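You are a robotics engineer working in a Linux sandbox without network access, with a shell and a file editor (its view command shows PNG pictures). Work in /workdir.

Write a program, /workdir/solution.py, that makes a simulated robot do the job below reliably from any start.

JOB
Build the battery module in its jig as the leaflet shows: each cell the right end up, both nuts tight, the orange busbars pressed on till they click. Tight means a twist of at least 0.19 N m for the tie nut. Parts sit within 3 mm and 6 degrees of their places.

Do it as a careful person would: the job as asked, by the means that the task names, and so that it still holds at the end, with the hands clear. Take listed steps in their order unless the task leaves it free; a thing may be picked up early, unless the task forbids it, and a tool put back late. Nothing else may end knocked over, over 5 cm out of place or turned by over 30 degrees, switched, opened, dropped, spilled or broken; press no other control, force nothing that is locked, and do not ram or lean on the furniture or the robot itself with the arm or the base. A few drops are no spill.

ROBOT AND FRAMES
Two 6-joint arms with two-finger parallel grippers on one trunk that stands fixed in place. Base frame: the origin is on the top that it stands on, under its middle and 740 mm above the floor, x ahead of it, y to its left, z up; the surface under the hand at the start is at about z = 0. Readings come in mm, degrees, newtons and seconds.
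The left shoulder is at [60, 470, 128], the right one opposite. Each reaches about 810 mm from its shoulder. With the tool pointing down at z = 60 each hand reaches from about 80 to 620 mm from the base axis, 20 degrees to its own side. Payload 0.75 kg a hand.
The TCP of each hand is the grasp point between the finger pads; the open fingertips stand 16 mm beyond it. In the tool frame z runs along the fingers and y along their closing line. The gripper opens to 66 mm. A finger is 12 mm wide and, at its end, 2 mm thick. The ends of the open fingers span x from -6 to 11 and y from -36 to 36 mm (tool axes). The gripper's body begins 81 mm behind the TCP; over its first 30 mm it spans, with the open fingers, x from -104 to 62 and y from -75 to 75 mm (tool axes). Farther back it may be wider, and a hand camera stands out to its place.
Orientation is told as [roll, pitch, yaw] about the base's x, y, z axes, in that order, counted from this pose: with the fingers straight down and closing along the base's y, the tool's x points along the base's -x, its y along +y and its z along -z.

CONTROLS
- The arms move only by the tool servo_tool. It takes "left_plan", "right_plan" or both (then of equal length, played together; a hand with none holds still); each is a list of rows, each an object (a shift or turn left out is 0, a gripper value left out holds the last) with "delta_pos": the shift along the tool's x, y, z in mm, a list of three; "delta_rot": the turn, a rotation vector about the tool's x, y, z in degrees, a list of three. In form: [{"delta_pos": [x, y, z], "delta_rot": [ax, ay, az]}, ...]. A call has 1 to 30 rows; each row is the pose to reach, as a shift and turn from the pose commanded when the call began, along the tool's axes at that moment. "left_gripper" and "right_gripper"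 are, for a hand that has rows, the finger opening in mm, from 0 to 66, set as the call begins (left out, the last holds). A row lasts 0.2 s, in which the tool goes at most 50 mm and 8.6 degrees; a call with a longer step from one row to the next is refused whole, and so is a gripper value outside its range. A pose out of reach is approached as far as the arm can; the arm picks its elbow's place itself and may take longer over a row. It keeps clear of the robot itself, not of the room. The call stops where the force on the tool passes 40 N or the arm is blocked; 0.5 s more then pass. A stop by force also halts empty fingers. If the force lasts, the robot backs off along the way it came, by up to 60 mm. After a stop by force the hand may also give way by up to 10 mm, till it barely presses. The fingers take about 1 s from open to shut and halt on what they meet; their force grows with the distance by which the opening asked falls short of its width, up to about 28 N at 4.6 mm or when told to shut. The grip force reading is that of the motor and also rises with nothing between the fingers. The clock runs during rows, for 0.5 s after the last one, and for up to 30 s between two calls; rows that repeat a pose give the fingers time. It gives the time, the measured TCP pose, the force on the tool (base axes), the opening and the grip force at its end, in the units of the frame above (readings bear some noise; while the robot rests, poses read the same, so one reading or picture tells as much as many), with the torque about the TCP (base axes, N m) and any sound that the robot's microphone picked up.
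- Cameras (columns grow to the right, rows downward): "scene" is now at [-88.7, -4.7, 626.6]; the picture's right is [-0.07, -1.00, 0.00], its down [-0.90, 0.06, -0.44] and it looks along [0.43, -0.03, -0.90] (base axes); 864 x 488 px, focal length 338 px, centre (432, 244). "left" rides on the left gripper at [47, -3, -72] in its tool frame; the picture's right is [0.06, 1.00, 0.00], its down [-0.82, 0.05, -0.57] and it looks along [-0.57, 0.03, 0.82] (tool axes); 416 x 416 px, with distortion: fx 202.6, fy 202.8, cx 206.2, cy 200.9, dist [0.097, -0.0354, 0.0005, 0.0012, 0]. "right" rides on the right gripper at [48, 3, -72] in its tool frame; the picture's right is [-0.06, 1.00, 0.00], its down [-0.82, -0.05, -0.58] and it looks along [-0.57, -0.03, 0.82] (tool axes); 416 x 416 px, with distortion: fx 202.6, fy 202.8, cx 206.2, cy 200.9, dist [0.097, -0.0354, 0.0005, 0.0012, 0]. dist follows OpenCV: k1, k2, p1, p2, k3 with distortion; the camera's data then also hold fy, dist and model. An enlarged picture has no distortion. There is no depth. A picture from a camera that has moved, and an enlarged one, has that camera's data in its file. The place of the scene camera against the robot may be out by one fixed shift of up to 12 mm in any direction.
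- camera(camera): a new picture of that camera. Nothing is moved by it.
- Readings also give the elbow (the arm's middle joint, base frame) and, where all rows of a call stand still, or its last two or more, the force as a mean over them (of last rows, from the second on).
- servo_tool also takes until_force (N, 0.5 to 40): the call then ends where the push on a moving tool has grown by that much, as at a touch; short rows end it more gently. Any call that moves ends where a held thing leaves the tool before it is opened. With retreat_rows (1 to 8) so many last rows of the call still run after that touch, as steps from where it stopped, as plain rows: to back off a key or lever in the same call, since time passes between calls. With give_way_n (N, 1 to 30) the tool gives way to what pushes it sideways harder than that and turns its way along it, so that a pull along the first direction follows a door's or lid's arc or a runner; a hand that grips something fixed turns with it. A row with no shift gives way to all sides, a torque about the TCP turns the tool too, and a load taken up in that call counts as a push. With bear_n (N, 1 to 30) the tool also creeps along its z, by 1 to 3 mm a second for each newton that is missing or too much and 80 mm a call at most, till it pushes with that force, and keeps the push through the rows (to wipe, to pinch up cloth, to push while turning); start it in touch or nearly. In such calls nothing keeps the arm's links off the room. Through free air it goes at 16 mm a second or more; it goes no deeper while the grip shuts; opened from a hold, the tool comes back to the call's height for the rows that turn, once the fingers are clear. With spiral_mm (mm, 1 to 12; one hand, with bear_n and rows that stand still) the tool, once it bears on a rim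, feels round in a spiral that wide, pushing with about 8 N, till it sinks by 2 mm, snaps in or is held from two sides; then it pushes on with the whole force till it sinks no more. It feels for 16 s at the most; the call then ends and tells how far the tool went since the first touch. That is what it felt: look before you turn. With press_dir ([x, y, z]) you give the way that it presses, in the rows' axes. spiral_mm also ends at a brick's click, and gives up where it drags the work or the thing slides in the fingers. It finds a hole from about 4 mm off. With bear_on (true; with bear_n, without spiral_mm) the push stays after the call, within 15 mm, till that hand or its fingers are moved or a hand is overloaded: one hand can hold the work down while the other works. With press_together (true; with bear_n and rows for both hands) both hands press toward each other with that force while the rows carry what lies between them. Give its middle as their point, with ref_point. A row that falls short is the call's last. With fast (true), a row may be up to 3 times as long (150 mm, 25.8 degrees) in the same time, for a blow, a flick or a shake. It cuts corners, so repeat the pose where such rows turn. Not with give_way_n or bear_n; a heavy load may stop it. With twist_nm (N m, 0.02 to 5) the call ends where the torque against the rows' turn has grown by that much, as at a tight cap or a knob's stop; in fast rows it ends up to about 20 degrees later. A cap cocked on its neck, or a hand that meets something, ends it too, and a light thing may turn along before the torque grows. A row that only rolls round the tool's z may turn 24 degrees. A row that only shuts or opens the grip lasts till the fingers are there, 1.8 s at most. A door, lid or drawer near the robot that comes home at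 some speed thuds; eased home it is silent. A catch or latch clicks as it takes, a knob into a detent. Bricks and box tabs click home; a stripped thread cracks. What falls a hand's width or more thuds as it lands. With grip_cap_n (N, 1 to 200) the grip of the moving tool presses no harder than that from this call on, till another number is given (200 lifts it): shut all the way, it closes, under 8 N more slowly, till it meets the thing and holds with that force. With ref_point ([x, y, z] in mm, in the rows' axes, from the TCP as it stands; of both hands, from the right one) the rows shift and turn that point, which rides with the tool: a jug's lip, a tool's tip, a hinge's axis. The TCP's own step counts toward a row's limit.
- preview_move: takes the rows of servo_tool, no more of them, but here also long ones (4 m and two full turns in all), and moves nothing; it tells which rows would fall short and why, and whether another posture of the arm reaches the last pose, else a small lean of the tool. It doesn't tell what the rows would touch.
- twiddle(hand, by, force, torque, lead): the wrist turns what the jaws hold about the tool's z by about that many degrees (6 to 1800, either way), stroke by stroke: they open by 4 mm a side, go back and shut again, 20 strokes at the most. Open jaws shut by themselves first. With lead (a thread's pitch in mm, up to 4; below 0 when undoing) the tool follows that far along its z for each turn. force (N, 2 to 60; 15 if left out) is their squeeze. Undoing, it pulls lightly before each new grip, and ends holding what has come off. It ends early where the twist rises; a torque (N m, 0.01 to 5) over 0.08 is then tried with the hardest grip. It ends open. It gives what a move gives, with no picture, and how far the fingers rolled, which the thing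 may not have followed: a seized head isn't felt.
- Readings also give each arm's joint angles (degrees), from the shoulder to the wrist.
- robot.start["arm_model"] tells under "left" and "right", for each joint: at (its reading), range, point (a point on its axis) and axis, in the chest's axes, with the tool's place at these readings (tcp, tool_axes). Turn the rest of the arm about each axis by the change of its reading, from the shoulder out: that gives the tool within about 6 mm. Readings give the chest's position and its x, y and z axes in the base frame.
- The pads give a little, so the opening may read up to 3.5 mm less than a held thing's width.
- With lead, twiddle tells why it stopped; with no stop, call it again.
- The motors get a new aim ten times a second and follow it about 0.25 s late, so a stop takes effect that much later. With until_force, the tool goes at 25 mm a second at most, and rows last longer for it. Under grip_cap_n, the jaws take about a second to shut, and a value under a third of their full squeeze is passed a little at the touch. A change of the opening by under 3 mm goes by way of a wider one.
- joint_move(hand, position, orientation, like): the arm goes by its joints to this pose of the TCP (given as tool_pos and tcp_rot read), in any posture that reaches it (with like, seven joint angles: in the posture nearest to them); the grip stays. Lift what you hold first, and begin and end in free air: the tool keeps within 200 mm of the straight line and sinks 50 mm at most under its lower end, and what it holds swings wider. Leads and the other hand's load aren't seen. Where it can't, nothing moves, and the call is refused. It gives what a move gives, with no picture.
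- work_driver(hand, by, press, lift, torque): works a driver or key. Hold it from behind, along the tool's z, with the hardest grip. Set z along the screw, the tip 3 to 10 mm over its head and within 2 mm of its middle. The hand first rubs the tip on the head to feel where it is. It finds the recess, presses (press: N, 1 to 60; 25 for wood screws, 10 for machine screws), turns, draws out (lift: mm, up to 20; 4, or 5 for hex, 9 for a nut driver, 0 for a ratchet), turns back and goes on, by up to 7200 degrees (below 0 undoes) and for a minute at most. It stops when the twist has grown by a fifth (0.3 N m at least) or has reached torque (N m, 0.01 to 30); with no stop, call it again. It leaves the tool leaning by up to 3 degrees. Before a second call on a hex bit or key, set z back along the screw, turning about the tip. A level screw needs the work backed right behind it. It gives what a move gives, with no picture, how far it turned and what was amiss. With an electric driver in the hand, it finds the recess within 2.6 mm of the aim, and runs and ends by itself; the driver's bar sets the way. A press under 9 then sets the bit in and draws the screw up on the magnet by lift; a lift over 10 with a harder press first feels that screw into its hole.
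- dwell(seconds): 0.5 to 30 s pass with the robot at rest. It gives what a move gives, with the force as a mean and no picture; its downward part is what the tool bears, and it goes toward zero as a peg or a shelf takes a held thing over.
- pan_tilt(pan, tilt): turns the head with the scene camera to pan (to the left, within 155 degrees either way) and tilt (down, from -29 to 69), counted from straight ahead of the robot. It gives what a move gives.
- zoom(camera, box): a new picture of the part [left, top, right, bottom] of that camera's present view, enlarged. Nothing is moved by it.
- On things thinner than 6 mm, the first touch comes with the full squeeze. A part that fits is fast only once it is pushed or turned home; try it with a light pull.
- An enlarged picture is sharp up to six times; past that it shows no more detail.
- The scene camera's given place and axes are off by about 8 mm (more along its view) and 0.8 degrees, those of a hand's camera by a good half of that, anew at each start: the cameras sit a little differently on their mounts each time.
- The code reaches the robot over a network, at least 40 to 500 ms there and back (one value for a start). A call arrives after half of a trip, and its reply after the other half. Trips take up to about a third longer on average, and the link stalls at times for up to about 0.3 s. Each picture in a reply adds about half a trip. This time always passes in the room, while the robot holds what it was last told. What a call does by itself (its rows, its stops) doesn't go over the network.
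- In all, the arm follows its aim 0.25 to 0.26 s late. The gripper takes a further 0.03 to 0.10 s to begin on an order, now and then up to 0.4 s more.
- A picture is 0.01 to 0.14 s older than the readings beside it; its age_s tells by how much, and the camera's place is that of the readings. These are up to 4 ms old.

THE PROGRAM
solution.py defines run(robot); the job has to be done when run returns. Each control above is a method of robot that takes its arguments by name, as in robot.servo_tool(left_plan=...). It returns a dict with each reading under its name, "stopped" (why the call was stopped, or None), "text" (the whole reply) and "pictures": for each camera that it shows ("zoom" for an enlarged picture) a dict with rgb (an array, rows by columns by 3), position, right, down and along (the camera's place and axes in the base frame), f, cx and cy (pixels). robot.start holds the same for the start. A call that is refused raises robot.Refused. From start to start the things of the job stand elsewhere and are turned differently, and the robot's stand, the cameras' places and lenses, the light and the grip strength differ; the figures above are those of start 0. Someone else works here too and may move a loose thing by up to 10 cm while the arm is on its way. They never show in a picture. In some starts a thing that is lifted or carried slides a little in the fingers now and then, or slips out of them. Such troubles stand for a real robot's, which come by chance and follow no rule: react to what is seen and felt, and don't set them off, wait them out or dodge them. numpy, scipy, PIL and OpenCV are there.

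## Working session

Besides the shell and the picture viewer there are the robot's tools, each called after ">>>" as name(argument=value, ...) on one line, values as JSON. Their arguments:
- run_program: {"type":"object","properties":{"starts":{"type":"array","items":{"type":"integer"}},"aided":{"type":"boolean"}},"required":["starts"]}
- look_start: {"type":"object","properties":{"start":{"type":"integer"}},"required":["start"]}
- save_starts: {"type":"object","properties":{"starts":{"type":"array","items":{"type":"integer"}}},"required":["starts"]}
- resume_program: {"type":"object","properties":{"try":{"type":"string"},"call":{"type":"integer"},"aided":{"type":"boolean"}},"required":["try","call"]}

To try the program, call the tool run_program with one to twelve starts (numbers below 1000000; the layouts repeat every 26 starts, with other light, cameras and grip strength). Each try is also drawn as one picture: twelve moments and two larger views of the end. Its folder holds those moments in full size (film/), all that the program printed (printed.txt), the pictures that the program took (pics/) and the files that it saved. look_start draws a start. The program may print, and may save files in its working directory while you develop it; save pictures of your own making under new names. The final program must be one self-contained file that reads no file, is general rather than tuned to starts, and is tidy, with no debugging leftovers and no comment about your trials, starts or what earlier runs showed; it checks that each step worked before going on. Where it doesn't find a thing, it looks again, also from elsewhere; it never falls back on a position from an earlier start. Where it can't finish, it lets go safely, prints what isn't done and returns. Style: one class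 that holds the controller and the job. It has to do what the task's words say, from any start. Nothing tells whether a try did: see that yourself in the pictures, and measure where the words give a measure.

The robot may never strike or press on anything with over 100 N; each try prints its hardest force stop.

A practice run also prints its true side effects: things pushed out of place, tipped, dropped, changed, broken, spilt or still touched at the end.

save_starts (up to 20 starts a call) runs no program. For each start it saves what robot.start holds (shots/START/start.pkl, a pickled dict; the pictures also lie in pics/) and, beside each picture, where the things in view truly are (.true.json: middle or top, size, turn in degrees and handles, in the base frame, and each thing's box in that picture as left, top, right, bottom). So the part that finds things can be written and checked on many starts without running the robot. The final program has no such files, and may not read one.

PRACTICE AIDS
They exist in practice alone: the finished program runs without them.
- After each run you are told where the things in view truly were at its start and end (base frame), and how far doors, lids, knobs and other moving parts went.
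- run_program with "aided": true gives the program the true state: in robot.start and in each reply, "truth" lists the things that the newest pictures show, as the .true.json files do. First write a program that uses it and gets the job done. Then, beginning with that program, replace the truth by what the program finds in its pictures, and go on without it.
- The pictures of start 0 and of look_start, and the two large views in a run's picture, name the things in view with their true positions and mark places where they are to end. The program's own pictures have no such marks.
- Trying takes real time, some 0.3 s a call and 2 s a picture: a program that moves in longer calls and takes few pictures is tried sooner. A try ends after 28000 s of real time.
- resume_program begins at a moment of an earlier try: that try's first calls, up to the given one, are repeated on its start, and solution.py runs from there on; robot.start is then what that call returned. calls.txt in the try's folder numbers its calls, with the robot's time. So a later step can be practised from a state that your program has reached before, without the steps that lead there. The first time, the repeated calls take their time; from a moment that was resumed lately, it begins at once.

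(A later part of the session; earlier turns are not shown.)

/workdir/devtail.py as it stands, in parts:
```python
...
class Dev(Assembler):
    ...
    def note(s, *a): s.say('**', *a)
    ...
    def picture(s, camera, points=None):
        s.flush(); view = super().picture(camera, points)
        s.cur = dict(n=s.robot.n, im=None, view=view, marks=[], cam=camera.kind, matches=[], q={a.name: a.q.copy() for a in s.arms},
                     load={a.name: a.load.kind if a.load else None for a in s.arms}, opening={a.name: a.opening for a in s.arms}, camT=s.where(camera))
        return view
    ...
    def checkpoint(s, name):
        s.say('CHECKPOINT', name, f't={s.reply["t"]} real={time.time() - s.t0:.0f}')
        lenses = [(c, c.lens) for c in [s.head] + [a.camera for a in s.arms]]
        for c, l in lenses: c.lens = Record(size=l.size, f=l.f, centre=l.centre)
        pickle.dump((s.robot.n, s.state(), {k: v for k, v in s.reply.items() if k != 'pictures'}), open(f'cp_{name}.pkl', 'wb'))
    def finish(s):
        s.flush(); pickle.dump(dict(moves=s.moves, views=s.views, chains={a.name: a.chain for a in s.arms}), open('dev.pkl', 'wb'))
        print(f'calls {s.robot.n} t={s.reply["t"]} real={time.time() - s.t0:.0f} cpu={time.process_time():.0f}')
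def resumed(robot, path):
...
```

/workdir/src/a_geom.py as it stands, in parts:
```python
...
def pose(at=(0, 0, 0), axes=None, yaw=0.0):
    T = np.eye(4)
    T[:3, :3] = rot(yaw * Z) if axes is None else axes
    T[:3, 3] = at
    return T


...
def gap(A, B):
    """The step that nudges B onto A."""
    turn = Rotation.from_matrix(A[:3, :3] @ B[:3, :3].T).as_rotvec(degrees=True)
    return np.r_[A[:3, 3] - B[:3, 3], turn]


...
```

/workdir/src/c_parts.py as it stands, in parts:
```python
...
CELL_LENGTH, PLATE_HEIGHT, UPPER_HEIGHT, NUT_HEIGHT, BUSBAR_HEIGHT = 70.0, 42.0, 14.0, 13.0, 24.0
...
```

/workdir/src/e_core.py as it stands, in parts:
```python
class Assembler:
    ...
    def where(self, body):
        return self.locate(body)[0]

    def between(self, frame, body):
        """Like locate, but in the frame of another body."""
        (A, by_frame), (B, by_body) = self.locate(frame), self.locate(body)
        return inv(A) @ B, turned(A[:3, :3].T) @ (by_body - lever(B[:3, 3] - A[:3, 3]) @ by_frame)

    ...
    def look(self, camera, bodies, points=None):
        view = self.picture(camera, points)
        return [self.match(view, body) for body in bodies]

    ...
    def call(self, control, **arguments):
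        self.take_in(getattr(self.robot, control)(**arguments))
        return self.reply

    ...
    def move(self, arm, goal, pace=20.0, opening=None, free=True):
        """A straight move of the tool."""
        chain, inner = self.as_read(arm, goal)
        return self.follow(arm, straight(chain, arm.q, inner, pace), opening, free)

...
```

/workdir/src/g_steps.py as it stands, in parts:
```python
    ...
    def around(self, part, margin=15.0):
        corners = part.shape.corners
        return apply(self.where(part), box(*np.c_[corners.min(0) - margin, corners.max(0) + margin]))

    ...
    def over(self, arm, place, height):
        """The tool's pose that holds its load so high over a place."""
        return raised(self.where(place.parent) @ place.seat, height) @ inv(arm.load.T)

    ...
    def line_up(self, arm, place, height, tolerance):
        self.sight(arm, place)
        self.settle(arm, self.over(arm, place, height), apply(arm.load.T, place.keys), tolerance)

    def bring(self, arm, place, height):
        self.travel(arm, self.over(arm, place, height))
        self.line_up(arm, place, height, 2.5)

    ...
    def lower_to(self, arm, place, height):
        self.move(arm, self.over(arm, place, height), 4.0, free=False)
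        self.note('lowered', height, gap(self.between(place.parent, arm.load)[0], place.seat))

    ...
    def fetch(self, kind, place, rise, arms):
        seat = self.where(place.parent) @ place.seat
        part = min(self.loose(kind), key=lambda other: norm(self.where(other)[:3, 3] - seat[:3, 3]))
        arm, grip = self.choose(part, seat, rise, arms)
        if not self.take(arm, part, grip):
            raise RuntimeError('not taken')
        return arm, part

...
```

```bash
cd /workdir && cat src/e_core.py src/f_job.py
```

```text
class Assembler:
    """Estimates where everything is, steers the arms and does the job."""

    def __init__(self, robot):
        self.robot = robot
        self.bodies, self.cov = [], np.zeros((0, 0))
        self.head = self.add_body('scene')
        self.arms = [self.add_arm(name, side) for name, side in (('left', 1), ('right', -1))]
        self.parts, self.spare = [], []
        self.stand = self.add_body('stand')
        for camera in [self.head] + [arm.camera for arm in self.arms]:
            camera.lens = make_view(robot.start['pictures'][camera.kind])
        self.take_in(robot.start)

    # ------------------------------------------------------------ the filter
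    # A body has a pose T in its parent's frame and six entries in the filter: a shift and a turn.

    def add_body(self, kind, parent=None, T=None, doubt=np.zeros(6)):
        size = len(self.cov)
        body = Record(kind=kind, slot=slice(size, size + 6), shape=MODELS.get(kind), arm=None, floor=-99.0)
        self.bodies.append(body)
        self.cov = np.pad(self.cov, (0, 6))
        self.put(body, parent, np.eye(4) if T is None else T, doubt)
        return body

    def add_arm(self, name, side):
        start = self.robot.start
        chain = make_chain(start['arm_model'][name], start['chest position'], LEAN_BACK if side > 0 else 60.0)
        arm = Record(name=name, side=side, chain=chain, q=chain.rest, aim=None, load=None, opening=None,
                     lag=LAG.copy(), lag_cov=np.array([np.diag(doubt ** 2) for doubt in LAG_DOUBT]), offsets=np.zeros(6))
        arm.base = self.add_body('base', doubt=[1.0, 1.0, 1.0, 0.1, 0.1, 0.1])
        arm.joints = self.add_body('joints', arm.base, doubt=np.full(6, 1.5))
        arm.joints.arm = arm
        arm.tool = self.add_body('tool', arm.joints, doubt=WOBBLE)
        arm.fingers = self.add_body('fingers', arm.tool)
        arm.mount = inv(read_pose(start, name)) @ camera_pose(start['pictures'][name])
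        arm.camera = self.add_body(name, arm.tool, arm.mount, [4.5, 4.5, 5.0, 0.6, 0.6, 0.6])
        return arm

    def put(self, body, parent, T, doubt):
        """Forgets what was known about a body's pose and begins anew."""
        body.parent, body.T = parent, T
        self.cov[body.slot] = self.cov[:, body.slot] = 0.0
        self.loosen(body, doubt)

    def loosen(self, body, doubt, pivot=None):
        """The body may have moved by so much, turning about a point of its parent's frame or about its origin."""
        rates = np.eye(6) if pivot is None else lever(body.T[:3, 3] - pivot)
        self.cov[body.slot, body.slot] += rates @ np.diag(np.square(doubt)) @ rates.T

    def locate(self, body):
        """A body's pose in the base frame, and its step for each entry of the filter."""
        if body is None:
            return np.eye(4), np.zeros((6, len(self.cov)))
        outer, rates = self.locate(body.parent)
        inner, own = forward(body.arm.chain, body.arm.q + body.arm.offsets) if body.arm else (body.T, np.eye(6))
        T = outer @ inner
        rates = lever(T[:3, 3] - outer[:3, 3]) @ rates
        rates[:, body.slot] += turned(outer[:3, :3]) @ own
        return T, rates

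    def where(self, body):
        return self.locate(body)[0]

    def between(self, frame, body):
        """Like locate, but in the frame of another body."""
        (A, by_frame), (B, by_body) = self.locate(frame), self.locate(body)
        return inv(A) @ B, turned(A[:3, :3].T) @ (by_body - lever(B[:3, 3] - A[:3, 3]) @ by_frame)

    def hand_over(self, body, parent):
        """From now on the body moves with another parent."""
        T, rates = self.between(parent, body)
        change = np.eye(len(self.cov))
        change[body.slot] = rates
        body.parent, body.T, self.cov = parent, T, change @ self.cov @ change.T

    def correct(self, rates, information, pull, noise):
        """Takes in a measurement of six values that change with the filter's entries at these rates."""
        shared = self.cov @ rates.T
        gain = shared @ np.linalg.inv(np.eye(6) + information @ (rates @ shared + noise))
        self.cov = self.cov - gain @ information @ shared.T
        self.cov = (self.cov + self.cov.T) / 2
        for body, step in zip(self.bodies, (gain @ pull).reshape(-1, 6)):
            if body.arm:
                body.arm.offsets = body.arm.offsets + step
            else:
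                body.T = nudge(body.T, step)

    def moved_to(self, arm, T):
        """Notes a reading of the tool's pose; the part of its error that depends on the posture fades."""
        q = inverse(arm.chain, T, arm.q)
        step = gap(T, forward(arm.chain, arm.q)[0])
        keep = np.exp(-(norm(step[:3]) + 2 * norm(step[3:])) / WOBBLE_RANGE)
        arm.q, arm.tool.T = q, nudge(np.eye(4), keep * gap(arm.tool.T, np.eye(4)))
        self.cov[arm.tool.slot] *= keep
        self.cov[:, arm.tool.slot] *= keep
        self.loosen(arm.tool, WOBBLE * np.sqrt(1 - keep ** 2))

    # ------------------------------------------------------------ seeing

    def picture(self, camera, points=None):
        """A view from a camera, enlarged around the given points of the base frame."""
        box = [0, 0, *camera.lens.size.tolist()]
        if points is not None:
            box = frame_around(camera.lens, apply(inv(self.where(camera)), points), 5.0 if camera is self.head else 2.0)
        view = make_view(self.robot.zoom(camera=camera.kind, box=box)['pictures']['zoom'])
        view.camera = camera
        for arm in self.arms:
            if arm.camera is camera:
                self.moved_to(arm, view.told @ inv(arm.mount))
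        return view

    def visible(self, view, body):
        """The edge samples of a body that nothing known hides."""
        camera, T = self.where(view.camera), self.where(body)
        samples = facing(body.shape, apply(inv(T), camera[:3, 3]))
        points = apply(T, samples[0])
        shown = in_picture(view, apply(inv(camera), points)) & (points[:, 2] > body.floor)
        for other in self.parts + [arm.fingers for arm in self.arms]:
            if other is not body and shown.any():
                inward = inv(self.where(other))
                shown[shown] = ~hidden(other.shape, apply(inward, camera[:3, 3]), apply(inward, points[shown]), 1.0)
        return [column[shown] for column in samples]

    def fit(self, view, body, within=None):
        """Looks for a body where it is expected in a view, or only within so many mm and degrees of that."""
        samples = self.visible(view, body)
        if samples[4].sum() < 14:
            return None
        expected, rates = self.between(view.camera, body)
        noise = np.diag(np.square([0.1 + 0.0005 * norm(expected[:3, 3])] * 3 + [0.1] * 3))
        if body.kind == 'plate' and body.parent and body.parent is view.camera.parent:  # seen edge-on
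            noise += turned(expected[:3, :3]) @ np.diag([16.0, 0, 16, 0, 16, 0]) @ turned(expected[:3, :3]).T
        cov = rates @ self.cov @ rates.T + noise
        if within:
            cov = np.linalg.inv(np.linalg.inv(cov) + np.eye(6) / within ** 2)
        fit = fit_pose(view, samples, expected, cov, body.shape.bevel)
        fit.rates, fit.noise, fit.good = rates, noise, fit.share > LEAST_SHARE and fit.surprise < 5.5
        self.note_match(view, body, samples, expected, fit, fit.good)
        return fit

    def match(self, view, body, within=None):
        """Takes in what a view shows of a body: True if seen, False if not there, None if out of sight."""
        fit = self.fit(view, body, within)
        if fit and fit.good:
            self.correct(fit.rates, fit.information, fit.pull, fit.noise)
        return fit and fit.good

    def note_match(self, *what):
        pass

    def look(self, camera, bodies, points=None):
        view = self.picture(camera, points)
        return [self.match(view, body) for body in bodies]

    # ------------------------------------------------------------ moving

    def take_in(self, reply):
        self.reply = reply
        for arm in self.arms:
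            self.moved_to(arm, read_pose(reply, arm.name))
            opening = reply[arm.name + '_grip_width']
            if arm.opening is None or abs(opening - arm.opening) > 0.2:
                arm.opening, arm.fingers.shape = opening, finger_model(opening)

    def call(self, control, **arguments):
        self.take_in(getattr(self.robot, control)(**arguments))
        return self.reply

    def as_read(self, arm, goal):
        """The pose that the arm reads when its tool truly is at the goal."""
        inner = inv(arm.base.T) @ goal @ inv(arm.tool.T)
        chain = Record(**{**vars(arm.chain), 'rest': arm.chain.rest - arm.offsets})
        return chain, inner

    def set_aim(self, arm):
        """Gives the arm a known aim again, about where it stands; rows count from the aim."""
        arm.aim = inverse(arm.chain, forward(arm.chain, self.lead(arm, arm.q, np.zeros(6)))[0], arm.q)
        T = forward(arm.chain, arm.aim)[0]
        angles = Rotation.from_matrix(T[:3, :3] @ DOWN).as_euler('xyz', degrees=True)
        self.call('joint_move', hand=arm.name, position=T[:3, 3].tolist(), orientation=angles.tolist(),
                  like=np.insert(arm.q, 2, 0.0).tolist())

    def play(self, arm, aims, opening=None, **options):
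        """Sends joint aims as rows; False if the arm was stopped on the way."""
        poses = within_steps(arm.chain, [arm.aim] + aims)
        start = forward(arm.chain, arm.aim)[0]
        if opening is not None:
            options[arm.name + '_gripper'] = float(opening)
        for first in range(0, len(poses), 20):
            steps = [gap(inv(start) @ T, np.eye(4)) for T in poses[first:first + 20]]
            reply = self.call('servo_tool', **{arm.name + '_plan': [row(s[:3], s[3:]) for s in steps]}, **options)
            if reply['stopped']:
                arm.aim = arm.q
                return False
            start = start @ nudge(np.eye(4), steps[-1])
        arm.aim = aims[-1]
        return True

    def lag_terms(self, arm, q, ways):
        return lag_terms(arm.chain, q, ways, KINDS[arm.load.kind].mass if arm.load else 0.0)

    def lead(self, arm, q, ways):
        """The aim at which joints that move these ways come to rest at q."""
        return q + (self.lag_terms(arm, q, ways) * arm.lag).sum(1)

    def follow(self, arm, path, opening=None, free=True):
        """Leads each joint along a path by as much as it trails; free moves also teach how much that is."""
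        start, steps = arm.q, np.diff([arm.q] + path, axis=0)
        ways = np.clip(steps * len(path) / 0.08, -1, 1)
        aims = [self.lead(arm, q, way) for q, way in zip([start] + path, [ways[0], *ways])]
        done = self.play(arm, aims + aims[-1:], opening)
        self.note_move(arm, start, path[-1], ways[-1], free)
        if done and free:
            for lag, cov, terms, miss in zip(arm.lag, arm.lag_cov, self.lag_terms(arm, arm.q, ways[-1]), path[-1] - arm.q):
                cov[0, 0] += 0.05 ** 2
                gain = cov @ terms / (terms @ cov @ terms + 0.18 ** 2) * abs(terms[2])
                lag += gain * np.clip(miss, -1.0, 1.0)
                cov -= np.outer(gain, terms @ cov)
        return done

    def note_move(self, *what):
        pass

    def move(self, arm, goal, pace=20.0, opening=None, free=True):
        """A straight move of the tool."""
        chain, inner = self.as_read(arm, goal)
        return self.follow(arm, straight(chain, arm.q, inner, pace), opening, free)

    def underside(self, arm):
        """The outer points of the hand and its load, in the tool's frame."""
        load = [apply(arm.load.T, arm.load.shape.corners)] if arm.load else []
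        return np.vstack([arm.fingers.shape.corners] + load)

    def travel(self, arm, goal, opening=None):
        """Up, across above everything on the table, and down."""
        chain, inner = self.as_read(arm, goal)
        points = self.underside(arm)

        def above(T):
            return raised(T, max(0.0, CLEAR_HEIGHT - apply(T, points)[:, 2].min()))
        up = straight(chain, arm.q, above(forward(chain, arm.q)[0]), 25.0)
        over = posture(chain, above(inner))
        if not self.follow(arm, up + swing(chain, up[-1], over, points) + straight(chain, over, inner, 20.0), opening):
            raise RuntimeError(f'the {arm.name} arm was stopped on its way')

    def grip(self, arm, opening, rows=5):
        self.play(arm, [arm.aim] * rows, opening)

    def park(self, arm):
        self.travel(arm, hand_pose((330, 440 * arm.side, 230), 180))

    # ------------------------------------------------------------ finding the parts

    def aim_head(self, pan, tilt):
        self.call('pan_tilt', pan=pan, tilt=tilt)
        told = camera_pose(self.robot.camera(camera='scene')['pictures']['scene'])
        self.put(self.head, None, told, [10, 10, 10, 0.7, 0.7, 0.7])

    def add_part(self, kind, T):
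        """A part that may rest on the table about there."""
        part = self.spare.pop() if self.spare else self.add_body(kind)
        part.kind, part.shape, part.floor = kind, MODELS[kind], KINDS[kind].floor
        self.put(part, None, T, KINDS[kind].resting)
        self.parts.append(part)
        return part

    def forget(self, part):
        self.parts.remove(part)
        self.spare.append(part)

    def loose(self, kind):
        return [part for part in self.parts if part.kind == kind and part.parent is None]

    def is_taken(self, T):
        """Whether a known thing already is where another would stand."""
        spots = [T[:3, 3] + height * Z for height in (4, 12)]
        return any(depth_in(other.shape, apply(inv(self.where(other)), spots)).max() > -6 for other in self.parts)

    def find(self, kind, count, views):
        """Adds the best places for a kind of part in views of the table, until there are `count` of them."""
        spec, places, graded = KINDS[kind], [], []
        for view, area in views:
            found = search_table(view, self.where(view.camera), MODELS[kind], spec.level, area, spec.yaws, spec.grid)
            places += [(score, T, view) for score, T in found if score > 0.3]
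        for score, T, view in sorted(places, key=lambda place: -place[0]):
            if len(graded) < 2 * count + 6 and not self.is_taken(T):
                part = self.add_part(kind, T)
                fit = self.fit(view, part, within=1.5 + spec.grid)
                graded += [(score + fit.share, T, view)] if fit and fit.good else []
                self.forget(part)
        for grade, T, view in sorted(graded, key=lambda place: -place[0]):
            if len(self.loose(kind)) < count and not self.is_taken(T):
                part = self.add_part(kind, T)
                self.note_find(kind, grade, T, [g[0] for g in graded])
                if not self.match(view, part, within=1.5 + spec.grid):
                    self.forget(part)
        return self.loose(kind)

    def note_find(self, *what):
        pass

    def table_views(self):
        """Enlarged scene pictures that cover the table, each with its area."""
        areas = [(x, y) for x in ((-80, 150), (150, 380), (380, 620)) for y in ((-660, -220), (-220, 220), (220, 660))]
        return [(self.picture(self.head, box(np.add(x, (-90, 90)), np.add(y, (-60, 60)), (0,))), (x, y))
                for x, y in areas]
```

```bash
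cd /workdir && cat src/g_steps.py devtail.py x2.py x3.py build.sh ed.py
```

```text
    def survey(self, wanted):
        """Finds the loose parts of the wanted kinds anew, with the arms out of the way."""
        for arm in self.arms:
            self.park(arm)
        views = self.table_views()
        for kind in wanted:
            for part in self.loose(kind):
                self.forget(part)
        for kind, count in wanted.items():
            if kind == 'minus' and self.loose('plus'):
                spots = np.array([self.where(cell)[:2, 3] for cell in self.loose('plus')])
                x, y = np.c_[spots.min(0) - 60, spots.max(0) + 60]
                views = [(self.picture(self.head, box(x, y, (20, 74))), (x, y))]+ views
            self.find(kind, count, views)

    def inspect(self, camera, first, points):
        """A picture of some parts, matched also against whatever else is near."""
        if camera is self.head:
            self.loosen(camera, [1.5, 1.5, 1.5, 0.1, 0.1, 0.1])
        view = self.picture(camera, points)
        middle = points.mean(0)
        others = [part for part in self.parts if not any(part is other for other in first) and part.kind != 'leaflet'
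                  and norm(self.where(part)[:3, 3] - middle) < 170]
        early = [part for part in others if part.kind in ('jig', 'lower') and camera is self.head]
        results = {id(part): self.match(view, part) for part in early + first + [p for p in others if not any(p is e for e in early)]}
        return [results[id(part)] for part in first]

    def around(self, part, margin=15.0):
        corners = part.shape.corners
        return apply(self.where(part), box(*np.c_[corners.min(0) - margin, corners.max(0) + margin]))

    def calibrate(self, arm):
        """Learns where the hand's camera sits from the fingers, and the joints' errors from views of the jig."""
        for opening in (66, 24):
            self.grip(arm, opening)
            self.look(arm.camera, [arm.fingers], apply(self.where(arm.tool), box((-9, 9), (-opening, opening), (-20, 16))))
        self.grip(arm, 66)
        for turn, tilt, height in ((0, 15, 190), (40, 5, 160), (-35, 20, 160)):
            centre = self.where(self.jig)[:3, 3]
            back = (arm.chain.points[0] - centre) * (1, 1, 0)
            at = centre + back / norm(back) * max(60.0, norm(back) - 470) + height * Z
            self.travel(arm, hand_pose(at, heading(back) + turn, tilt))
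            self.inspect(arm.camera, [self.jig], self.around(self.jig, 150))
        self.park(arm)

    # ------------------------------------------------------------ taking and setting down

    def strain(self, arm, T):
        """How awkward a pose of the tool is: out of reach, near a joint's end, or near other things."""
        chain, inner = self.as_read(arm, T)
        q = posture(chain, inner)
        miss = norm(gap(inner, forward(chain, q)[0]))
        room = np.minimum(q - chain.low, chain.high - q)
        cost = 200 * miss + np.maximum(8 - room, 0).sum() + 0.5 * max(0.0, 52 - q[2]) + 0.02 * abs(q[5])
        hand = apply(T, HAND)
        for thing in self.parts + [self.stand]:
            if thing is not arm.load:
                cost += max(0.0, 20 + depth_in(thing.shape, apply(inv(self.where(thing)), hand)).max()) ** 2 / 10
        return cost

    def choose(self, part, seat, rise, arms):
        """The best arm and grip for bringing a part down to a seat from so high; also turns the part's frame to suit."""
        spec, T, setting, options = KINDS[part.kind], self.where(part), [], []
        for arm in arms:
            for side in (0, 180):
                for tilt in spec.tilts:
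                    grip = grip_pose(part.kind, side, tilt)
                    cost = max(self.strain(arm, raised(seat, height) @ grip) for height in (0, rise))
                    setting.append((cost + 0.5 * abs(tilt - spec.tilts[0]), arm, grip))
        for cost, arm, grip in sorted(setting, key=lambda option: option[0]):
            if not options or cost < min(option[0] for option in options) - 3:
                options += [(cost + self.strain(arm, raised(T, 30) @ pose(yaw=spin) @ grip), arm, grip, spin) for spin in spec.spins]
        cost, arm, grip, spin = min(options, key=lambda option: option[0])
        part.T = part.T @ pose(yaw=spin)
        self.note('choice', part.kind, arm.name, round(cost, 1), spin, gap(grip, pose(axes=DOWN)))
        return arm, grip

    def note(self, *what):
        pass

    def settle(self, arm, goal, points, tolerance):
        """Moves again until some points of the tool's frame are where the goal has them."""
        for _ in range(8):
            miss = apply(self.where(arm.tool), points) - apply(goal, points)
            if np.linalg.norm(miss * (1, 1, 0.35), axis=1).max() < tolerance:
                return True
            self.move(arm, goal)
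        return False

    def spot(self, arm, part):
        """Whether a loose part is still where it was, or very near."""
        for doubt in (0.5, 5.0):
            self.loosen(part, doubt * np.array([1, 1, 0, 0, 0, len(KINDS[part.kind].yaws) > 1]))
            if self.inspect(arm.camera, [part], self.around(part, 35))[0]:
                return True
        return False

    def holds(self, arm):
        return KINDS[arm.load.kind].width - 5 < arm.opening < KINDS[arm.load.kind].width + 2

    def take(self, arm, part, grip):
        """Grips a part and lifts it; False if it is not where it was thought to be or does not come along."""
        spec = KINDS[part.kind]
        low = spec.top - spec.pad + 14

        def goal(height):
            return raised(self.where(part) @ grip, height)
        self.travel(arm, goal(low + 45), spec.opening)
        if not self.spot(arm, part):
            return False
        self.move(arm, goal(low))
        if not self.spot(arm, part):
            return False
        self.settle(arm, goal(low), box((0,), (-30, 30), (16,)), 1.0)
        self.move(arm, goal(0), 6.0, free=False)
        self.settle(arm, goal(0), [16 * Z], 1.0)
        self.grip(arm, 0)
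        self.note('gripped', arm.opening, self.reply[arm.name + '_grasp_force'], gap(self.where(arm.tool), goal(0)))
        arm.load, part.floor = part, -99.0
        self.hand_over(part, arm.tool)
        self.loosen(part, [0.7, 1.2, 0.7, 1.5, 1.5, 1.5], PAD)
        self.move(arm, raised(self.where(arm.tool), 45), 8.0, free=False)
        return self.holds(arm) and self.check_load(arm)

    def check_load(self, arm, points=None):
        """Measures anew how the load sits in the fingers, where it may have slid."""
        part = arm.load
        around = self.around(part) if points is None else np.vstack([self.around(part), points])
        for doubt in ([0.3, 0.1, 0.3, 0.15, 0.7, 0.15], [4.0, 0.3, 4.0, 0.7, 8.0, 0.7]):
            self.loosen(part, doubt, PAD)
            seen = self.inspect(arm.camera, [part], around)[0]
            if part.kind == 'plate' and points is not None:  # the hand's camera sees it edge-on
                seen = self.inspect(self.head, [part], np.vstack([around, self.around(self.jig)]))[0]
            if seen:
                self.note('in hand', gap(part.T, pose(axes=DOWN)), arm.opening)
                return True
        return False

    def rise(self, part, place):
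        """How high the key points of a part are over their places, at the most."""
        return (apply(self.between(place.parent, part)[0], place.keys) - apply(place.seat, place.keys))[:, 2].max()

    def over(self, arm, place, height):
        """The tool's pose that holds its load so high over a place."""
        return raised(self.where(place.parent) @ place.seat, height) @ inv(arm.load.T)

    def sight(self, arm, place):
        """Looks at the load and its place."""
        target = apply(self.where(place.parent) @ place.seat, box((-40, 40), (-40, 40), (20,)))
        if not (self.holds(arm) and self.check_load(arm, target)):
            raise RuntimeError('lost')

    def line_up(self, arm, place, height, tolerance):
        self.sight(arm, place)
        self.settle(arm, self.over(arm, place, height), apply(arm.load.T, place.keys), tolerance)

    def bring(self, arm, place, height):
        self.travel(arm, self.over(arm, place, height))
        self.line_up(arm, place, height, 2.5)

    def feed_in(self, arm, place, mouth, depth, tolerance):
        """Lowers the load past a height at which it may catch; where it does, lifts it and aims anew."""
        for _ in range(6):
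            self.move(arm, self.over(arm, place, mouth + 4), 12.0)
            self.line_up(arm, place, mouth + 4, tolerance)
            self.move(arm, self.over(arm, place, mouth - depth), 4.0, free=False)
            if len(place.keys) > 1:  # a long part that catches at one end just turns in the fingers
                self.sight(arm, place)
            self.note('entered', mouth, gap(self.between(place.parent, arm.load)[0], place.seat))
            if self.rise(arm.load, place) < mouth - depth + 4:
                return
            self.move(arm, raised(self.where(arm.tool), depth + 4), 6.0, free=False)
        raise RuntimeError('caught')

    def lower_to(self, arm, place, height):
        self.move(arm, self.over(arm, place, height), 4.0, free=False)
        self.note('lowered', height, gap(self.between(place.parent, arm.load)[0], place.seat))

    def let_go(self, arm, parent, spread=7.0):
        part = arm.load
        self.grip(arm, min(66.0, KINDS[part.kind].width + spread), 3)
        self.hand_over(part, parent)
        self.loosen(part, [1.0, 1.0, 1.5, 1.0, 1.0, 1.0])
        arm.load = None
        self.loosen(arm.tool, 0.5 * WOBBLE)
        self.move(arm, raised(self.where(arm.tool), 45), 10.0, free=False)

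    # ------------------------------------------------------------ the steps of the leaflet

    def set_up(self):
        for arm in self.arms:
            self.set_aim(arm)
        self.aim_head(0, 62)
        self.survey(dict(jig=1, leaflet=1, lower=1, upper=1, plus=6, minus=6, plate=1, busbar=3, nut=2))
        self.jig = self.loose('jig')[0]
        for arm in self.arms:
            self.calibrate(arm)

    def fetch(self, kind, place, rise, arms):
        seat = self.where(place.parent) @ place.seat
        part = min(self.loose(kind), key=lambda other: norm(self.where(other)[:3, 3] - seat[:3, 3]))
        arm, grip = self.choose(part, seat, rise, arms)
        if not self.take(arm, part, grip):
            raise RuntimeError('not taken')
        return arm, part

    def lay_lower(self):
        place = Record(parent=self.jig, seat=pose(JIG_TOP * Z), keys=box((-100, 100), (0,), (0,)))
        arm, part = self.fetch('lower', place, 30, self.arms)
        self.bring(arm, place, 45)
        self.feed_in(arm, place, 10, 8, 1.0)
        self.lower_to(arm, place, -3)
        self.let_go(arm, self.jig)
        self.inspect(arm.camera, [part, self.jig], self.around(part, 40))
        self.note('verified', gap(part.T, place.seat))
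        self.lower = part
        self.park(arm)

    def insert_cell(self, kind, x, y):
        place = Record(parent=self.lower, seat=pose((x, y, SOCKET_FLOOR)), keys=[0 * Z])
        arm, part = self.fetch(kind, place, 40, self.arms[:1])
        self.bring(arm, place, 82)
        self.feed_in(arm, place, 18, 7, 0.7)
        self.lower_to(arm, place, -2)
        self.let_go(arm, self.lower, 6.0)
        self.inspect(arm.camera, [self.lower, part], self.around(part, 40))
        self.note('verified', gap(part.T, place.seat))

    def insert_plate(self):
        place = Record(parent=self.lower, seat=pose(HOLDER_TOP * Z), keys=box((-85, 85), (0,), (0,)))
        arm, part = self.fetch('plate', place, 60, self.arms)
        self.bring(arm, place, 82)
        self.feed_in(arm, place, 52, 15, 0.7)
        self.lower_to(arm, place, 21)
        self.let_go(arm, self.lower, 4.0)
        part.T = raised(part.T, -self.rise(part, place))
        self.park(arm)
        self.inspect(self.head, [part], self.around(self.jig, 40))
        self.note('verified', gap(part.T, place.seat))

    def lay_upper(self):
        place = Record(parent=self.lower, seat=pose(SHOULDER * Z), keys=box(STUDS, (0,), (0,)))
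        arm, part = self.fetch('upper', place, 40, self.arms)
        self.bring(arm, place, 50)
        self.feed_in(arm, place, 28, 8, 0.7)
        self.lower_to(arm, place, 10)
        self.lower_to(arm, place, -3)
        self.let_go(arm, self.lower)
        self.inspect(arm.camera, [part], self.around(part))
        self.park(arm)
        self.inspect(self.head, [part], self.around(self.jig, 40))
        self.note('verified', gap(part.T, place.seat))
        self.upper = part


# ================= development wrapper (not part of the final program)
import pickle, os, time
np.set_printoptions(precision=2, suppress=True, linewidth=170)
class Counter:
    def __init__(s, robot): s.r = robot; s.n = 0; s.start = robot.start; s.Refused = robot.Refused; s.texts = open('replies.txt', 'w')
    def __getattr__(s, name):
        f = getattr(s.r, name)
        def g(**k):
            s.n += 1; r = f(**k)
            if name not in ('zoom', 'camera'):
                extra = [l for l in r['text'].split('\n') if not l.startswith(('left_', 'right_', 'chest', 'head pan', 't:', 'left joints allow', 'right joints allow'))]
                if extra or r['stopped']: s.texts.write(f"{s.n} {name} {r['stopped']} {extra}\n"); s.texts.flush()
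            return r
        return g
class Dev(Assembler):
    def __init__(s, robot):
        s.moves = []; s.views = []; s.log = open('log.txt', 'w'); s.cur = None; s.t0 = time.time(); os.makedirs('v', exist_ok=True)
        super().__init__(Counter(robot))
    def say(s, *a): print(f'[{s.robot.n}]', *a, file=s.log, flush=True)
    def note(s, *a): s.say('**', *a)
    def note_find(s, kind, grade, T, gs): s.say('found', kind, round(grade, 2), T[:3, 3], round(heading(T[:3, 0])))
    def picture(s, camera, points=None):
        s.flush(); view = super().picture(camera, points)
        s.cur = dict(n=s.robot.n, im=None, view=view, marks=[], cam=camera.kind, matches=[], q={a.name: a.q.copy() for a in s.arms},
                     load={a.name: a.load.kind if a.load else None for a in s.arms}, opening={a.name: a.opening for a in s.arms}, camT=s.where(camera))
        return view
    def flush(s):
        c, s.cur = s.cur, None
        if c is None: return
        v = c.pop('view'); sc = 1.5 if c['cam'] != 'scene' else 1
        raw = np.clip(v.rgb[:, :, ::-1], 0, 255).astype(np.uint8)
        im = cv2.resize(raw, None, fx=sc, fy=sc, interpolation=cv2.INTER_CUBIC)
        for uv, col in c.pop('marks'):
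            for u in uv:
                if np.all(np.abs(u) < 5000): cv2.circle(im, tuple(int(round(a)) for a in ((u + 0.5) * sc - 0.5) * 16), 12, col, -1, cv2.LINE_AA, 4)
        cv2.imwrite(f"v/{c['n']:04d}.jpg", im, [1, 85])
        c.update(f=v.f, centre=v.centre, told=v.told, im=cv2.imencode('.jpg', raw, [1, 96])[1]); s.views.append(c)
    def note_match(s, view, body, samples, expected, fit, found):
        T = nudge(expected, fit.step); R = s.where(view.camera)[:3, :3]
        s.say(f'   {view.camera.kind[0]} sees {body.kind}{body.slot.start // 6} {"ok" if found else "NO"} n={len(samples[0])} share={fit.share:.2f} surp={fit.surprise:.1f} step={turned(R) @ fit.step}')
        if s.cur and s.cur['view'] is view:
            s.cur['marks'].append((project(view, apply(T, samples[0])), (0, 255, 255) if found else (255, 0, 255)))
            s.cur['matches'].append(dict(kind=body.kind, id=body.slot.start // 6, found=found, T=T, expected=expected, info=fit.information, pull=fit.pull, share=fit.share, samples=samples, parent=body.parent.kind if body.parent else None))
    def note_move(s, arm, start, goal, way, free):
        s.moves.append(dict(n=s.robot.n, arm=arm.name, start=start.copy(), goal=goal.copy(), q=arm.q.copy(), aim=arm.aim.copy(), way=way, free=free, load=arm.load.kind if arm.load else None,
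                            force=np.r_[s.reply[arm.name + '_force'], s.reply[arm.name + '_moment']], lag=arm.lag.copy()))
        e = gap(forward(arm.chain, arm.q)[0], forward(arm.chain, goal)[0])
        s.say(f'{arm.name[0]} move {"" if free else "(contact) "}to {s.where(arm.tool)[:3, 3].round(1)} err={e} F={s.reply[arm.name + "_force"]} g={arm.opening} {s.reply["stopped"] or ""}')
    def state(s): return {k: v for k, v in vars(s).items() if k not in ('robot', 'log', 'moves', 'views', 'cur', 't0', 'reply')}
    def checkpoint(s, name):
        s.say('CHECKPOINT', name, f't={s.reply["t"]} real={time.time() - s.t0:.0f}')
        lenses = [(c, c.lens) for c in [s.head] + [a.camera for a in s.arms]]
        for c, l in lenses: c.lens = Record(size=l.size, f=l.f, centre=l.centre)
        pickle.dump((s.robot.n, s.state(), {k: v for k, v in s.reply.items() if k != 'pictures'}), open(f'cp_{name}.pkl', 'wb'))
    def finish(s):
        s.flush(); pickle.dump(dict(moves=s.moves, views=s.views, chains={a.name: a.chain for a in s.arms}), open('dev.pkl', 'wb'))
        print(f'calls {s.robot.n} t={s.reply["t"]} real={time.time() - s.t0:.0f} cpu={time.process_time():.0f}')
def resumed(robot, path):
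    s = Dev.__new__(Dev); n, state, s.reply = pickle.load(open(path, 'rb')); vars(s).update(state)
    s.moves = []; s.views = []; s.log = open('log.txt', 'w'); s.cur = None; s.t0 = time.time(); os.makedirs('v', exist_ok=True)
    s.robot = Counter(robot); s.robot.n = n
    for a in s.arms: a.fingers.shape = finger_model(a.opening)
    for b in s.bodies:
        if b.kind in MODELS: b.shape = MODELS[b.kind]
    return s
def run(robot):
    s = Dev(robot)
    try:
        s.set_up(); s.checkpoint('setup')
        for arm in s.arms: s.note(arm.name, arm.offsets, gap(arm.camera.T, arm.mount), gap(arm.base.T, np.eye(4)))
        for p in s.parts: s.note(p.kind, p.T[:3, 3], round(heading(p.T[:3, 0]), 1))
        s.lay_lower(); s.checkpoint('lower')
        for kind, cols in (('minus', COLUMNS[0::2]), ('plus', COLUMNS[1::2])):
            for x in cols[::-1]:
                for y in ROWS: s.insert_cell(kind, x, y)
            s.checkpoint(kind)
    finally:
        s.finish()
def run(robot):
    s = resumed(robot, '/workdir/runs/012_start1/cp_plus.pkl')
    try:
        s.insert_plate(); s.checkpoint('plate')
        s.lay_upper(); s.checkpoint('upper')
    finally:
        s.finish()
#!/bin/sh
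# build.sh [tail files...] : concatenates the sources into solution.py
cd /workdir && cat src/a_geom.py src/b_vision.py src/b2_fit.py src/c_parts.py src/d_kin.py src/e_core.py src/f_job.py src/g_steps.py "$@" > solution.py && python -m py_compile solution.py
def sub(f,a,b):
    f='/workdir/'+(f if '.' in f else 'src/'+f+'.py'); s=open(f).read(); assert s.count(a)>=1,(f,a); open(f,'w').write(s.replace(a,b))
def between(f,a,b,new):
    f='/workdir/'+(f if '.' in f else 'src/'+f+'.py'); s=open(f).read(); i=s.index(a); j=s.index(b,i) if b else len(s); open(f,'w').write(s[:i]+new+s[j:])
```

```bash
cd /workdir && ls runs/018_start1 runs/018_start1/film pics | head -120; ls runs/018_start1/pics | tail -5
```

```text
pics:
m.png
m0.png
m1.png

runs/018_start1:
calls.txt
cp_plate.pkl
cp_upper.pkl
dev.pkl
film
film.png
log.txt
pics
printed.txt
replies.txt
solution.py
v

runs/018_start1/film:
00_531s.png
01_531s.png
02_561s.png
03_561s.png
04_561s.png
05_561s.png
06_590s.png
07_590s.png
08_590s.png
09_590s.png
10_614s.png
11_614s.png
435_zoom.png
440_zoom.json
440_zoom.png
443_zoom.json
443_zoom.png
```

View /workdir/runs/018_start1/film.png

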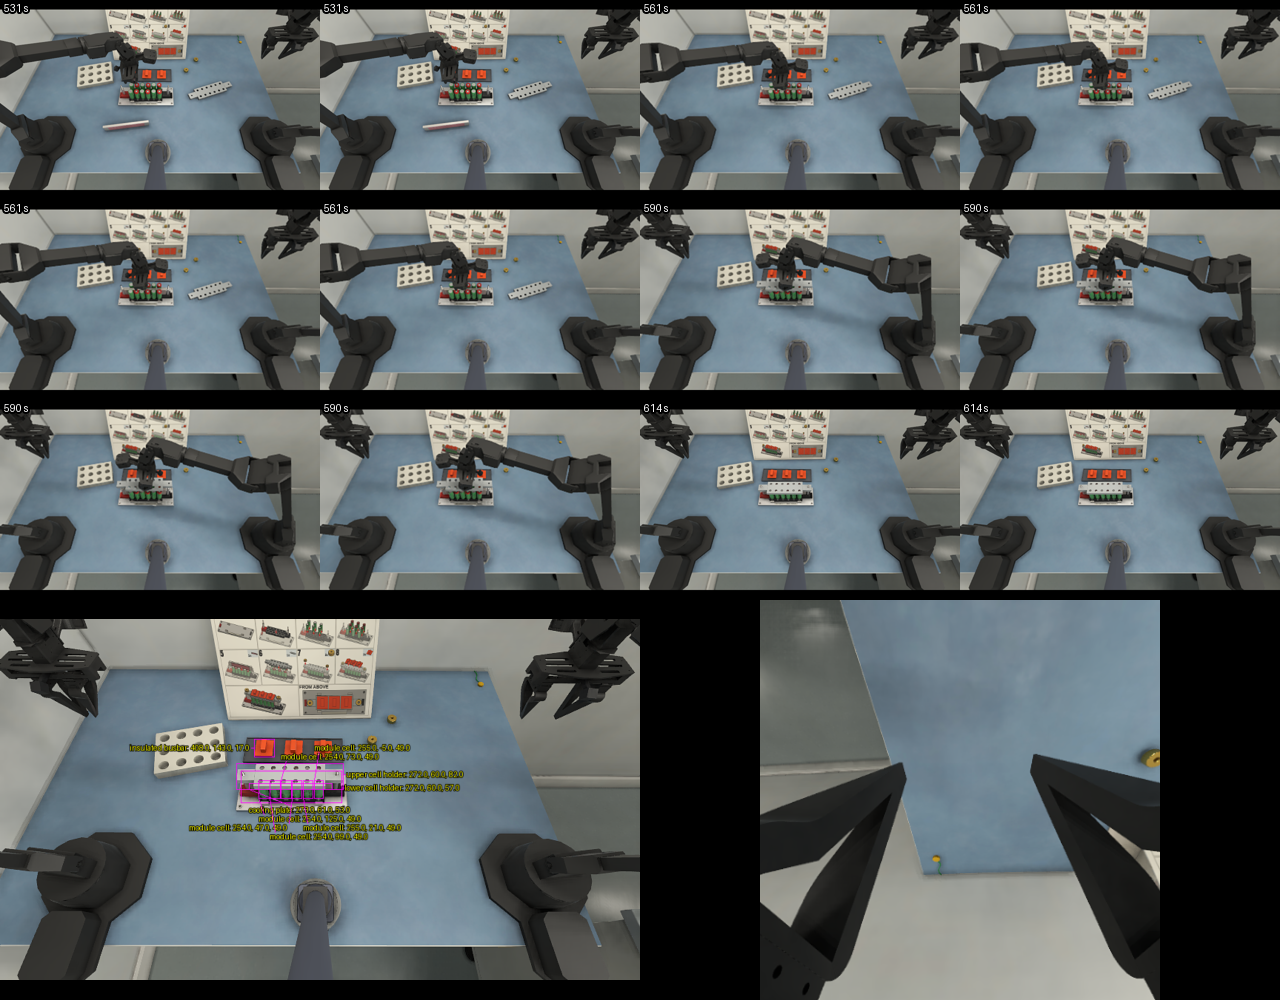

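```bash
cd /workdir && tail -70 runs/018_start1/log.txt | cut -c1-190; tail -5 runs/018_start1/calls.txt | cut -c1-200; ls shots | head -50; cat lib.py mont.py
```

```text
[362] ** lowered 21 [-0.86  0.36 19.25 -0.07  0.17  0.17]
[364] l move (contact) to [273.2  60.6 144.4] err=[-0.26  0.7  -0.71  0.08  0.03 -0.06] F=[-0.1, -0.4, -5.4] g=16.5 
[365] l move to [332.2 438.3 228.5] err=[ 1.48 -1.65 -0.83  0.09  0.05 -0.47] F=[4.3, -1.9, 0.7] g=16.5 
[366]    s sees jig12 ok n=223 share=0.92 surp=1.4 step=[ 0.92  0.06 -0.18 -0.11 -0.09 -0.13]
[366]    s sees lower14 ok n=106 share=0.68 surp=0.9 step=[ 0.38  0.31 -0.2  -0.02 -0.07  0.01]
[366]    s sees plate28 ok n=122 share=0.78 surp=1.3 step=[ 1.18  0.49 -0.72 -0.06 -0.6   0.07]
[366]    s sees plus16 ok n=69 share=1.00 surp=0.7 step=[-0.34 -0.08  0.05  0.02  0.05  0.01]
[366]    s sees plus17 ok n=70 share=0.97 surp=1.2 step=[-0.63 -0.08 -0.14  0.    0.04  0.08]
[366]    s sees plus18 ok n=50 share=1.00 surp=1.4 step=[-0.11 -0.62 -0.32 -0.18 -0.09 -0.36]
[366]    s sees plus19 ok n=50 share=1.00 surp=1.6 step=[-0.06 -1.04 -0.11 -0.34  0.02 -0.02]
[366]    s sees plus20 ok n=69 share=0.97 surp=1.0 step=[-0.54  0.06  0.03 -0.04  0.07  0.1 ]
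[366]    s sees plus21 ok n=49 share=1.00 surp=1.7 step=[ 0.39 -0.08  0.34 -0.37  0.03 -0.06]
[366]    s sees minus22 ok n=60 share=1.00 surp=2.2 step=[-0.41 -0.44 -0.94  0.08  0.12  0.12]
[366]    s sees minus23 ok n=80 share=1.00 surp=3.6 step=[-1.14 -0.79 -0.51  0.23 -0.01 -0.08]
[366]    s sees minus24 ok n=75 share=1.00 surp=1.5 step=[-0.54  0.03 -0.51 -0.02 -0.03  0.03]
[366]    s sees minus25 ok n=57 share=1.00 surp=1.9 step=[-0.32 -0.48 -0.42  0.15  0.07  0.02]
[366]    s sees minus26 ok n=79 share=1.00 surp=2.5 step=[-0.62 -0.55 -0.12  0.22 -0.02 -0.09]
[366]    s sees minus27 ok n=57 share=1.00 surp=2.0 step=[ 0.16 -0.55 -0.01  0.21  0.08  0.05]
[366]    s sees busbar29 ok n=66 share=0.98 surp=1.6 step=[ 0.31  0.07  0.21  0.31 -0.06 -0.02]
[366]    s sees busbar30 ok n=68 share=1.00 surp=1.8 step=[ 0.46  0.68  0.45  0.09 -0.03 -0.02]
[366]    s sees busbar31 ok n=43 share=1.00 surp=1.9 step=[ 0.58  0.78  0.39 -0.05 -0.01 -0.01]
[366] ** verified [-1.81  1.42 -0.71  0.44  0.09  0.16]
[366] CHECKPOINT plate t=566.9 real=29
[366] ** choice upper right 5.4 180 [ -0.01   0.    19.31  21.94  -0.   178.66]
[368] r move to [ 308.1 -270.8   83.1] err=[-0.82 -1.06 -0.29  0.14 -0.15 -0.09] F=[0.1, -0.1, 4.7] g=66.1 
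[369]    r sees upper15 ok n=265 share=0.98 surp=1.4 step=[-0.34  1.64  0.3  -0.04  0.04 -0.07]
[370] r move to [ 308.4 -267.5   39.7] err=[-0.59  1.19  1.25  0.   -0.06  0.05] F=[1.5, 0.4, 3.6] g=66.1 
[371]    r sees upper15 ok n=267 share=1.00 surp=0.4 step=[-0.04  0.29  0.    0.    0.01  0.02]
[372] r move to [ 309.1 -269.3   38.4] err=[ 0.12 -0.69 -0.03 -0.13 -0.02  0.25] F=[-0.2, 0.1, 3.0] g=66.1 
[373] r move (contact) to [ 309.4 -268.2   19.3] err=[ 0.46  0.35 -0.11 -0.01 -0.08  0.14] F=[1.2, 0.2, 3.5] g=66.1 
[374] ** gripped 61.1 26.2 [ 0.26  0.4  -0.4  -0.05  0.02  0.16]
[375] r move (contact) to [ 309.6 -268.3   62.2] err=[ 0.44 -0.15 -1.83 -0.17 -0.07 -0.13] F=[0.3, -0.8, -7.6] g=61.1 
[376]    r sees upper15 ok n=266 share=0.82 surp=0.5 step=[ 0.42 -0.08 -0.18  0.07  0.05 -0.05]
[376] ** in hand [   5.09   -0.     18.4   -21.71    0.05 -178.47] 61.1
[377] r move to [272.7  59.9 152.9] err=[-0.97 -1.57  8.89  0.82 -0.43  0.14] F=[0.1, 1.7, -2.6] g=61.1 
[378]    r sees upper15 ok n=271 share=0.79 surp=0.3 step=[ 0.   -0.13  0.   -0.08  0.    0.02]
[378] ** in hand [   5.19   -0.01   18.37  -21.83    0.04 -178.47] 61.1
[379] r move to [273.7  62.1 146.4] err=[ 0.09  0.95  2.45  0.42 -0.25 -0.01] F=[-2.2, -6.2, 0.4] g=61.1 
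[380] r move to [273.2  61.2 124.4] err=[-0.33 -0.01 -1.55 -0.1   0.02 -0.22] F=[1.7, 2.6, 2.3] g=61.1 
[381]    r sees upper15 ok n=271 share=0.81 surp=0.1 step=[-0.02  0.01 -0.01 -0.01  0.01 -0.  ]
[381] ** in hand [   5.19    0.     18.38  -21.84    0.03 -178.47] 61.1
[382] r move to [272.6  60.  125.4] err=[-1.04 -1.2  -0.46 -0.41  0.21  0.22] F=[0.9, 1.8, -4.6] g=61.1 
[383] r move to [273.7  61.5 129. ] err=[ 0.06  0.3   3.04  0.1   0.03 -0.13] F=[-4.2, -7.5, -4.5] g=61.1 
[384] r move to [274.1  61.9 127.1] err=[ 0.56  0.7   1.14  0.22 -0.35  0.28] F=[2.6, 5.9, 1.8] g=61.1 
[385] r move to [273.5  60.2 124.3] err=[-0.04 -1.   -1.66 -0.3   0.02 -0.13] F=[1.6, 4.6, 1.7] g=61.1 
[386] r move to [273.5  60.4 124.9] err=[-0.04 -0.8  -1.05 -0.2   0.02 -0.13] F=[-2.0, -5.4, -3.9] g=61.1 
[387] r move to [274.2  63.6 131. ] err=[ 0.56  2.41  5.05  0.61 -0.24 -0.1 ] F=[-5.4, -12.0, -4.1] g=61.1 
[388] r move to [273.9  61.4 123.9] err=[ 0.36  0.21 -2.05  0.11 -0.16 -0.17] F=[5.0, 11.2, 2.2] g=61.1 
[389] r move to [273.4  61.8 124.3] err=[-0.14  0.61 -1.65  0.2  -0.06  0.15] F=[-6.0, -11.5, -3.7] g=61.1 
[390] r move (contact) to [273.5  60.9 111.6] err=[-0.05 -0.23 -2.35 -0.21  0.12  0.  ] F=[1.6, 2.7, 3.2] g=61.1 
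[391]    r sees upper15 ok n=272 share=0.86 surp=0.3 step=[-0.02 -0.02  0.    0.18  0.01  0.01]
[391]    r sees busbar30 ok n=95 share=1.00 surp=1.9 step=[ 0.9   0.69  0.09  0.45 -0.19 -0.15]
[391] ** in hand [   5.21    0.02   18.38  -21.61   -0.01 -178.52] 61.1
[391] ** entered 28 [ 0.4  -0.4  18.21 -0.35 -0.38  0.07]
[392] r move (contact) to [273.2  61.2 105.6] err=[-0.34 -0.09  1.7  -0.19 -0.11  0.15] F=[6.0, 12.9, 1.2] g=61.1 
[392] ** lowered 10 [ 0.16 -0.31 11.7   0.11 -0.18  0.15]
[393] r move (contact) to [273.3  61.2  94.4] err=[-0.25 -0.01  3.5   0.11  0.19  0.13] F=[2.3, 4.3, 15.3] g=61.1 
[393] ** lowered -3 [-0.04 -0.29  0.49 -0.18  0.12  0.12]
[395] r move (contact) to [273.6  62.  140.7] err=[ 0.27  0.73  1.4  -0.09 -0.1   0.05] F=[-0.8, -1.5, -5.4] g=65.7 
[396]    r sees upper15 ok n=252 share=0.96 surp=1.2 step=[-0.15 -1.37  0.4  -0.34 -0.19 -0.08]
[396]    r sees busbar30 ok n=120 share=0.99 surp=0.7 step=[-0.04  0.15 -0.55  0.03  0.01  0.08]
[398] r move to [ 332.  -439.1  229.5] err=[ 2.06  1.13 -0.08 -0.08  0.57 -0.19] F=[2.2, 0.1, 0.9] g=65.7 
[399]    s sees jig12 ok n=183 share=0.92 surp=1.4 step=[ 0.54  0.19  0.23 -0.05 -0.18 -0.08]
[399]    s sees lower14 ok n=99 share=0.65 surp=1.4 step=[ 0.38  0.41 -0.73 -0.04 -0.05  0.02]
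[399]    s sees upper15 ok n=349 share=0.96 surp=1.6 step=[ 0.19  1.07 -0.15 -0.06  0.26 -0.07]
[399]    s sees busbar29 ok n=65 share=1.00 surp=1.7 step=[-0.21 -0.44 -0.55  0.23 -0.03  0.01]
[399]    s sees busbar30 ok n=67 share=0.95 surp=0.4 step=[ 0.09  0.18  0.06 -0.02  0.   -0.01]
[399]    s sees busbar31 ok n=43 share=1.00 surp=0.7 step=[ 0.18  0.34  0.11 -0.02 -0.   -0.02]
[399] ** verified [ 0.51 -0.33  1.13 -0.29 -0.23 -0.07]
[399] CHECKPOINT upper t=613.8 real=65
395 608.0 s servo_tool
396 608.1 s zoom
397 612.8 s servo_tool
398 613.8 s servo_tool
399 613.8 s zoom
0
1
10
11
12
2
3
4
5
6
7
8
9
import pickle,json,time,sys,glob
for f in ('a_geom','b_vision','b2_fit','c_parts','d_kin'): exec(open(f'/workdir/src/{f}.py').read())
np.set_printoptions(precision=2,suppress=True,linewidth=170)
def rundir(run): return sorted(glob.glob(f'/workdir/runs/{run}*'))[0]
def dev(run): return pickle.load(open(rundir(run)+'/dev.pkl','rb'))
def toview(c):
    rgb=cv2.imdecode(c['im'],1)[:,:,::-1]; T=c['told']
    return make_view(dict(rgb=rgb,f=c['f'],cx=c['centre'][0]+.5,cy=c['centre'][1]+.5,position=T[:3,3],right=T[:3,0],down=T[:3,1],along=T[:3,2]))
def montage(ims,cols,fn='/workdir/pics/m.png'):
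    h=max(i.shape[0] for i in ims); w=max(i.shape[1] for i in ims); rows=(len(ims)+cols-1)//cols
    m=np.zeros((rows*h,cols*w,3),np.uint8)
    for k,i in enumerate(ims): m[k//cols*h:k//cols*h+i.shape[0],k%cols*w:k%cols*w+i.shape[1]]=i
    cv2.imwrite(fn,m)
def draw(v,items,sc=1.5,label=''):
    im=cv2.resize(np.clip(v.rgb[:,:,::-1],0,255).astype(np.uint8),None,fx=sc,fy=sc,interpolation=cv2.INTER_CUBIC)
    for uv,col in items:
        for u in uv:
            if np.all(np.abs(u)<5000): cv2.circle(im,tuple(int(round(a)) for a in ((u+0.5)*sc-0.5)*16),14,col,-1,cv2.LINE_AA,4)
    cv2.putText(im,label,(3,13),0,0.45,(0,255,255),1)
    return im
import sys,cv2,numpy as np,glob
# usage: mont.py cols scale files...
cols=int(sys.argv[1]); sc=float(sys.argv[2]); fs=sys.argv[3:]
ims=[]
for f in fs:
    im=cv2.imread(f); im=cv2.resize(im,None,fx=sc,fy=sc,interpolation=cv2.INTER_AREA if sc<1 else cv2.INTER_CUBIC)
    cv2.putText(im,f.split('/')[-1][:-4],(3,13),0,0.45,(0,255,255),1); ims.append(im)
h=max(i.shape[0] for i in ims); w=max(i.shape[1] for i in ims)
rows=(len(ims)+cols-1)//cols
m=np.zeros((rows*h,cols*w,3),np.uint8)
for k,i in enumerate(ims): m[k//cols*h:k//cols*h+i.shape[0],k%cols*w:k%cols*w+i.shape[1]]=i
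cv2.imwrite('/workdir/pics/m.png',m)
```

```bash
cd /workdir && cat > x3.py <<'EOF'
def run(robot):
    s = resumed(robot, '/workdir/runs/018_start1/cp_upper.pkl')
    try:
        place = Record(parent=s.upper, seat=pose((106, 0, UPPER_HEIGHT)), keys=[0 * Z])
        if s.where(s.upper)[1, 0] > 0: place.seat = pose((-106, 0, UPPER_HEIGHT))
        arm, part = s.fetch('nut', place, 30, s.arms[1:])
        s.bring(arm, place, 40)
        s.move(arm, s.over(arm, place, 19), 12.0)
        s.line_up(arm, place, 19, 0.6)
        s.checkpoint('nut_over')
        for h in (14, 11, 8, 5):
            s.lower_to(arm, place, h)
        s.look(s.head, [part], s.around(part, 30))
        s.look(arm.camera, [part], s.around(part, 30))
        s.checkpoint('nut_on')
        for k in range(2):
            r = s.call('twiddle', hand=arm.name, by=360, force=10, torque=0.25, lead=1.0)
            print(r['text'])
            s.note('nut', gap(s.between(place.parent, part)[0], place.seat))
            s.picture(s.head, s.around(part, 30))
            s.picture(arm.camera, s.around(part, 30))
    finally:
        s.finish()
EOF
./build.sh devtail.py x3.py
```

```text
(no output)
```

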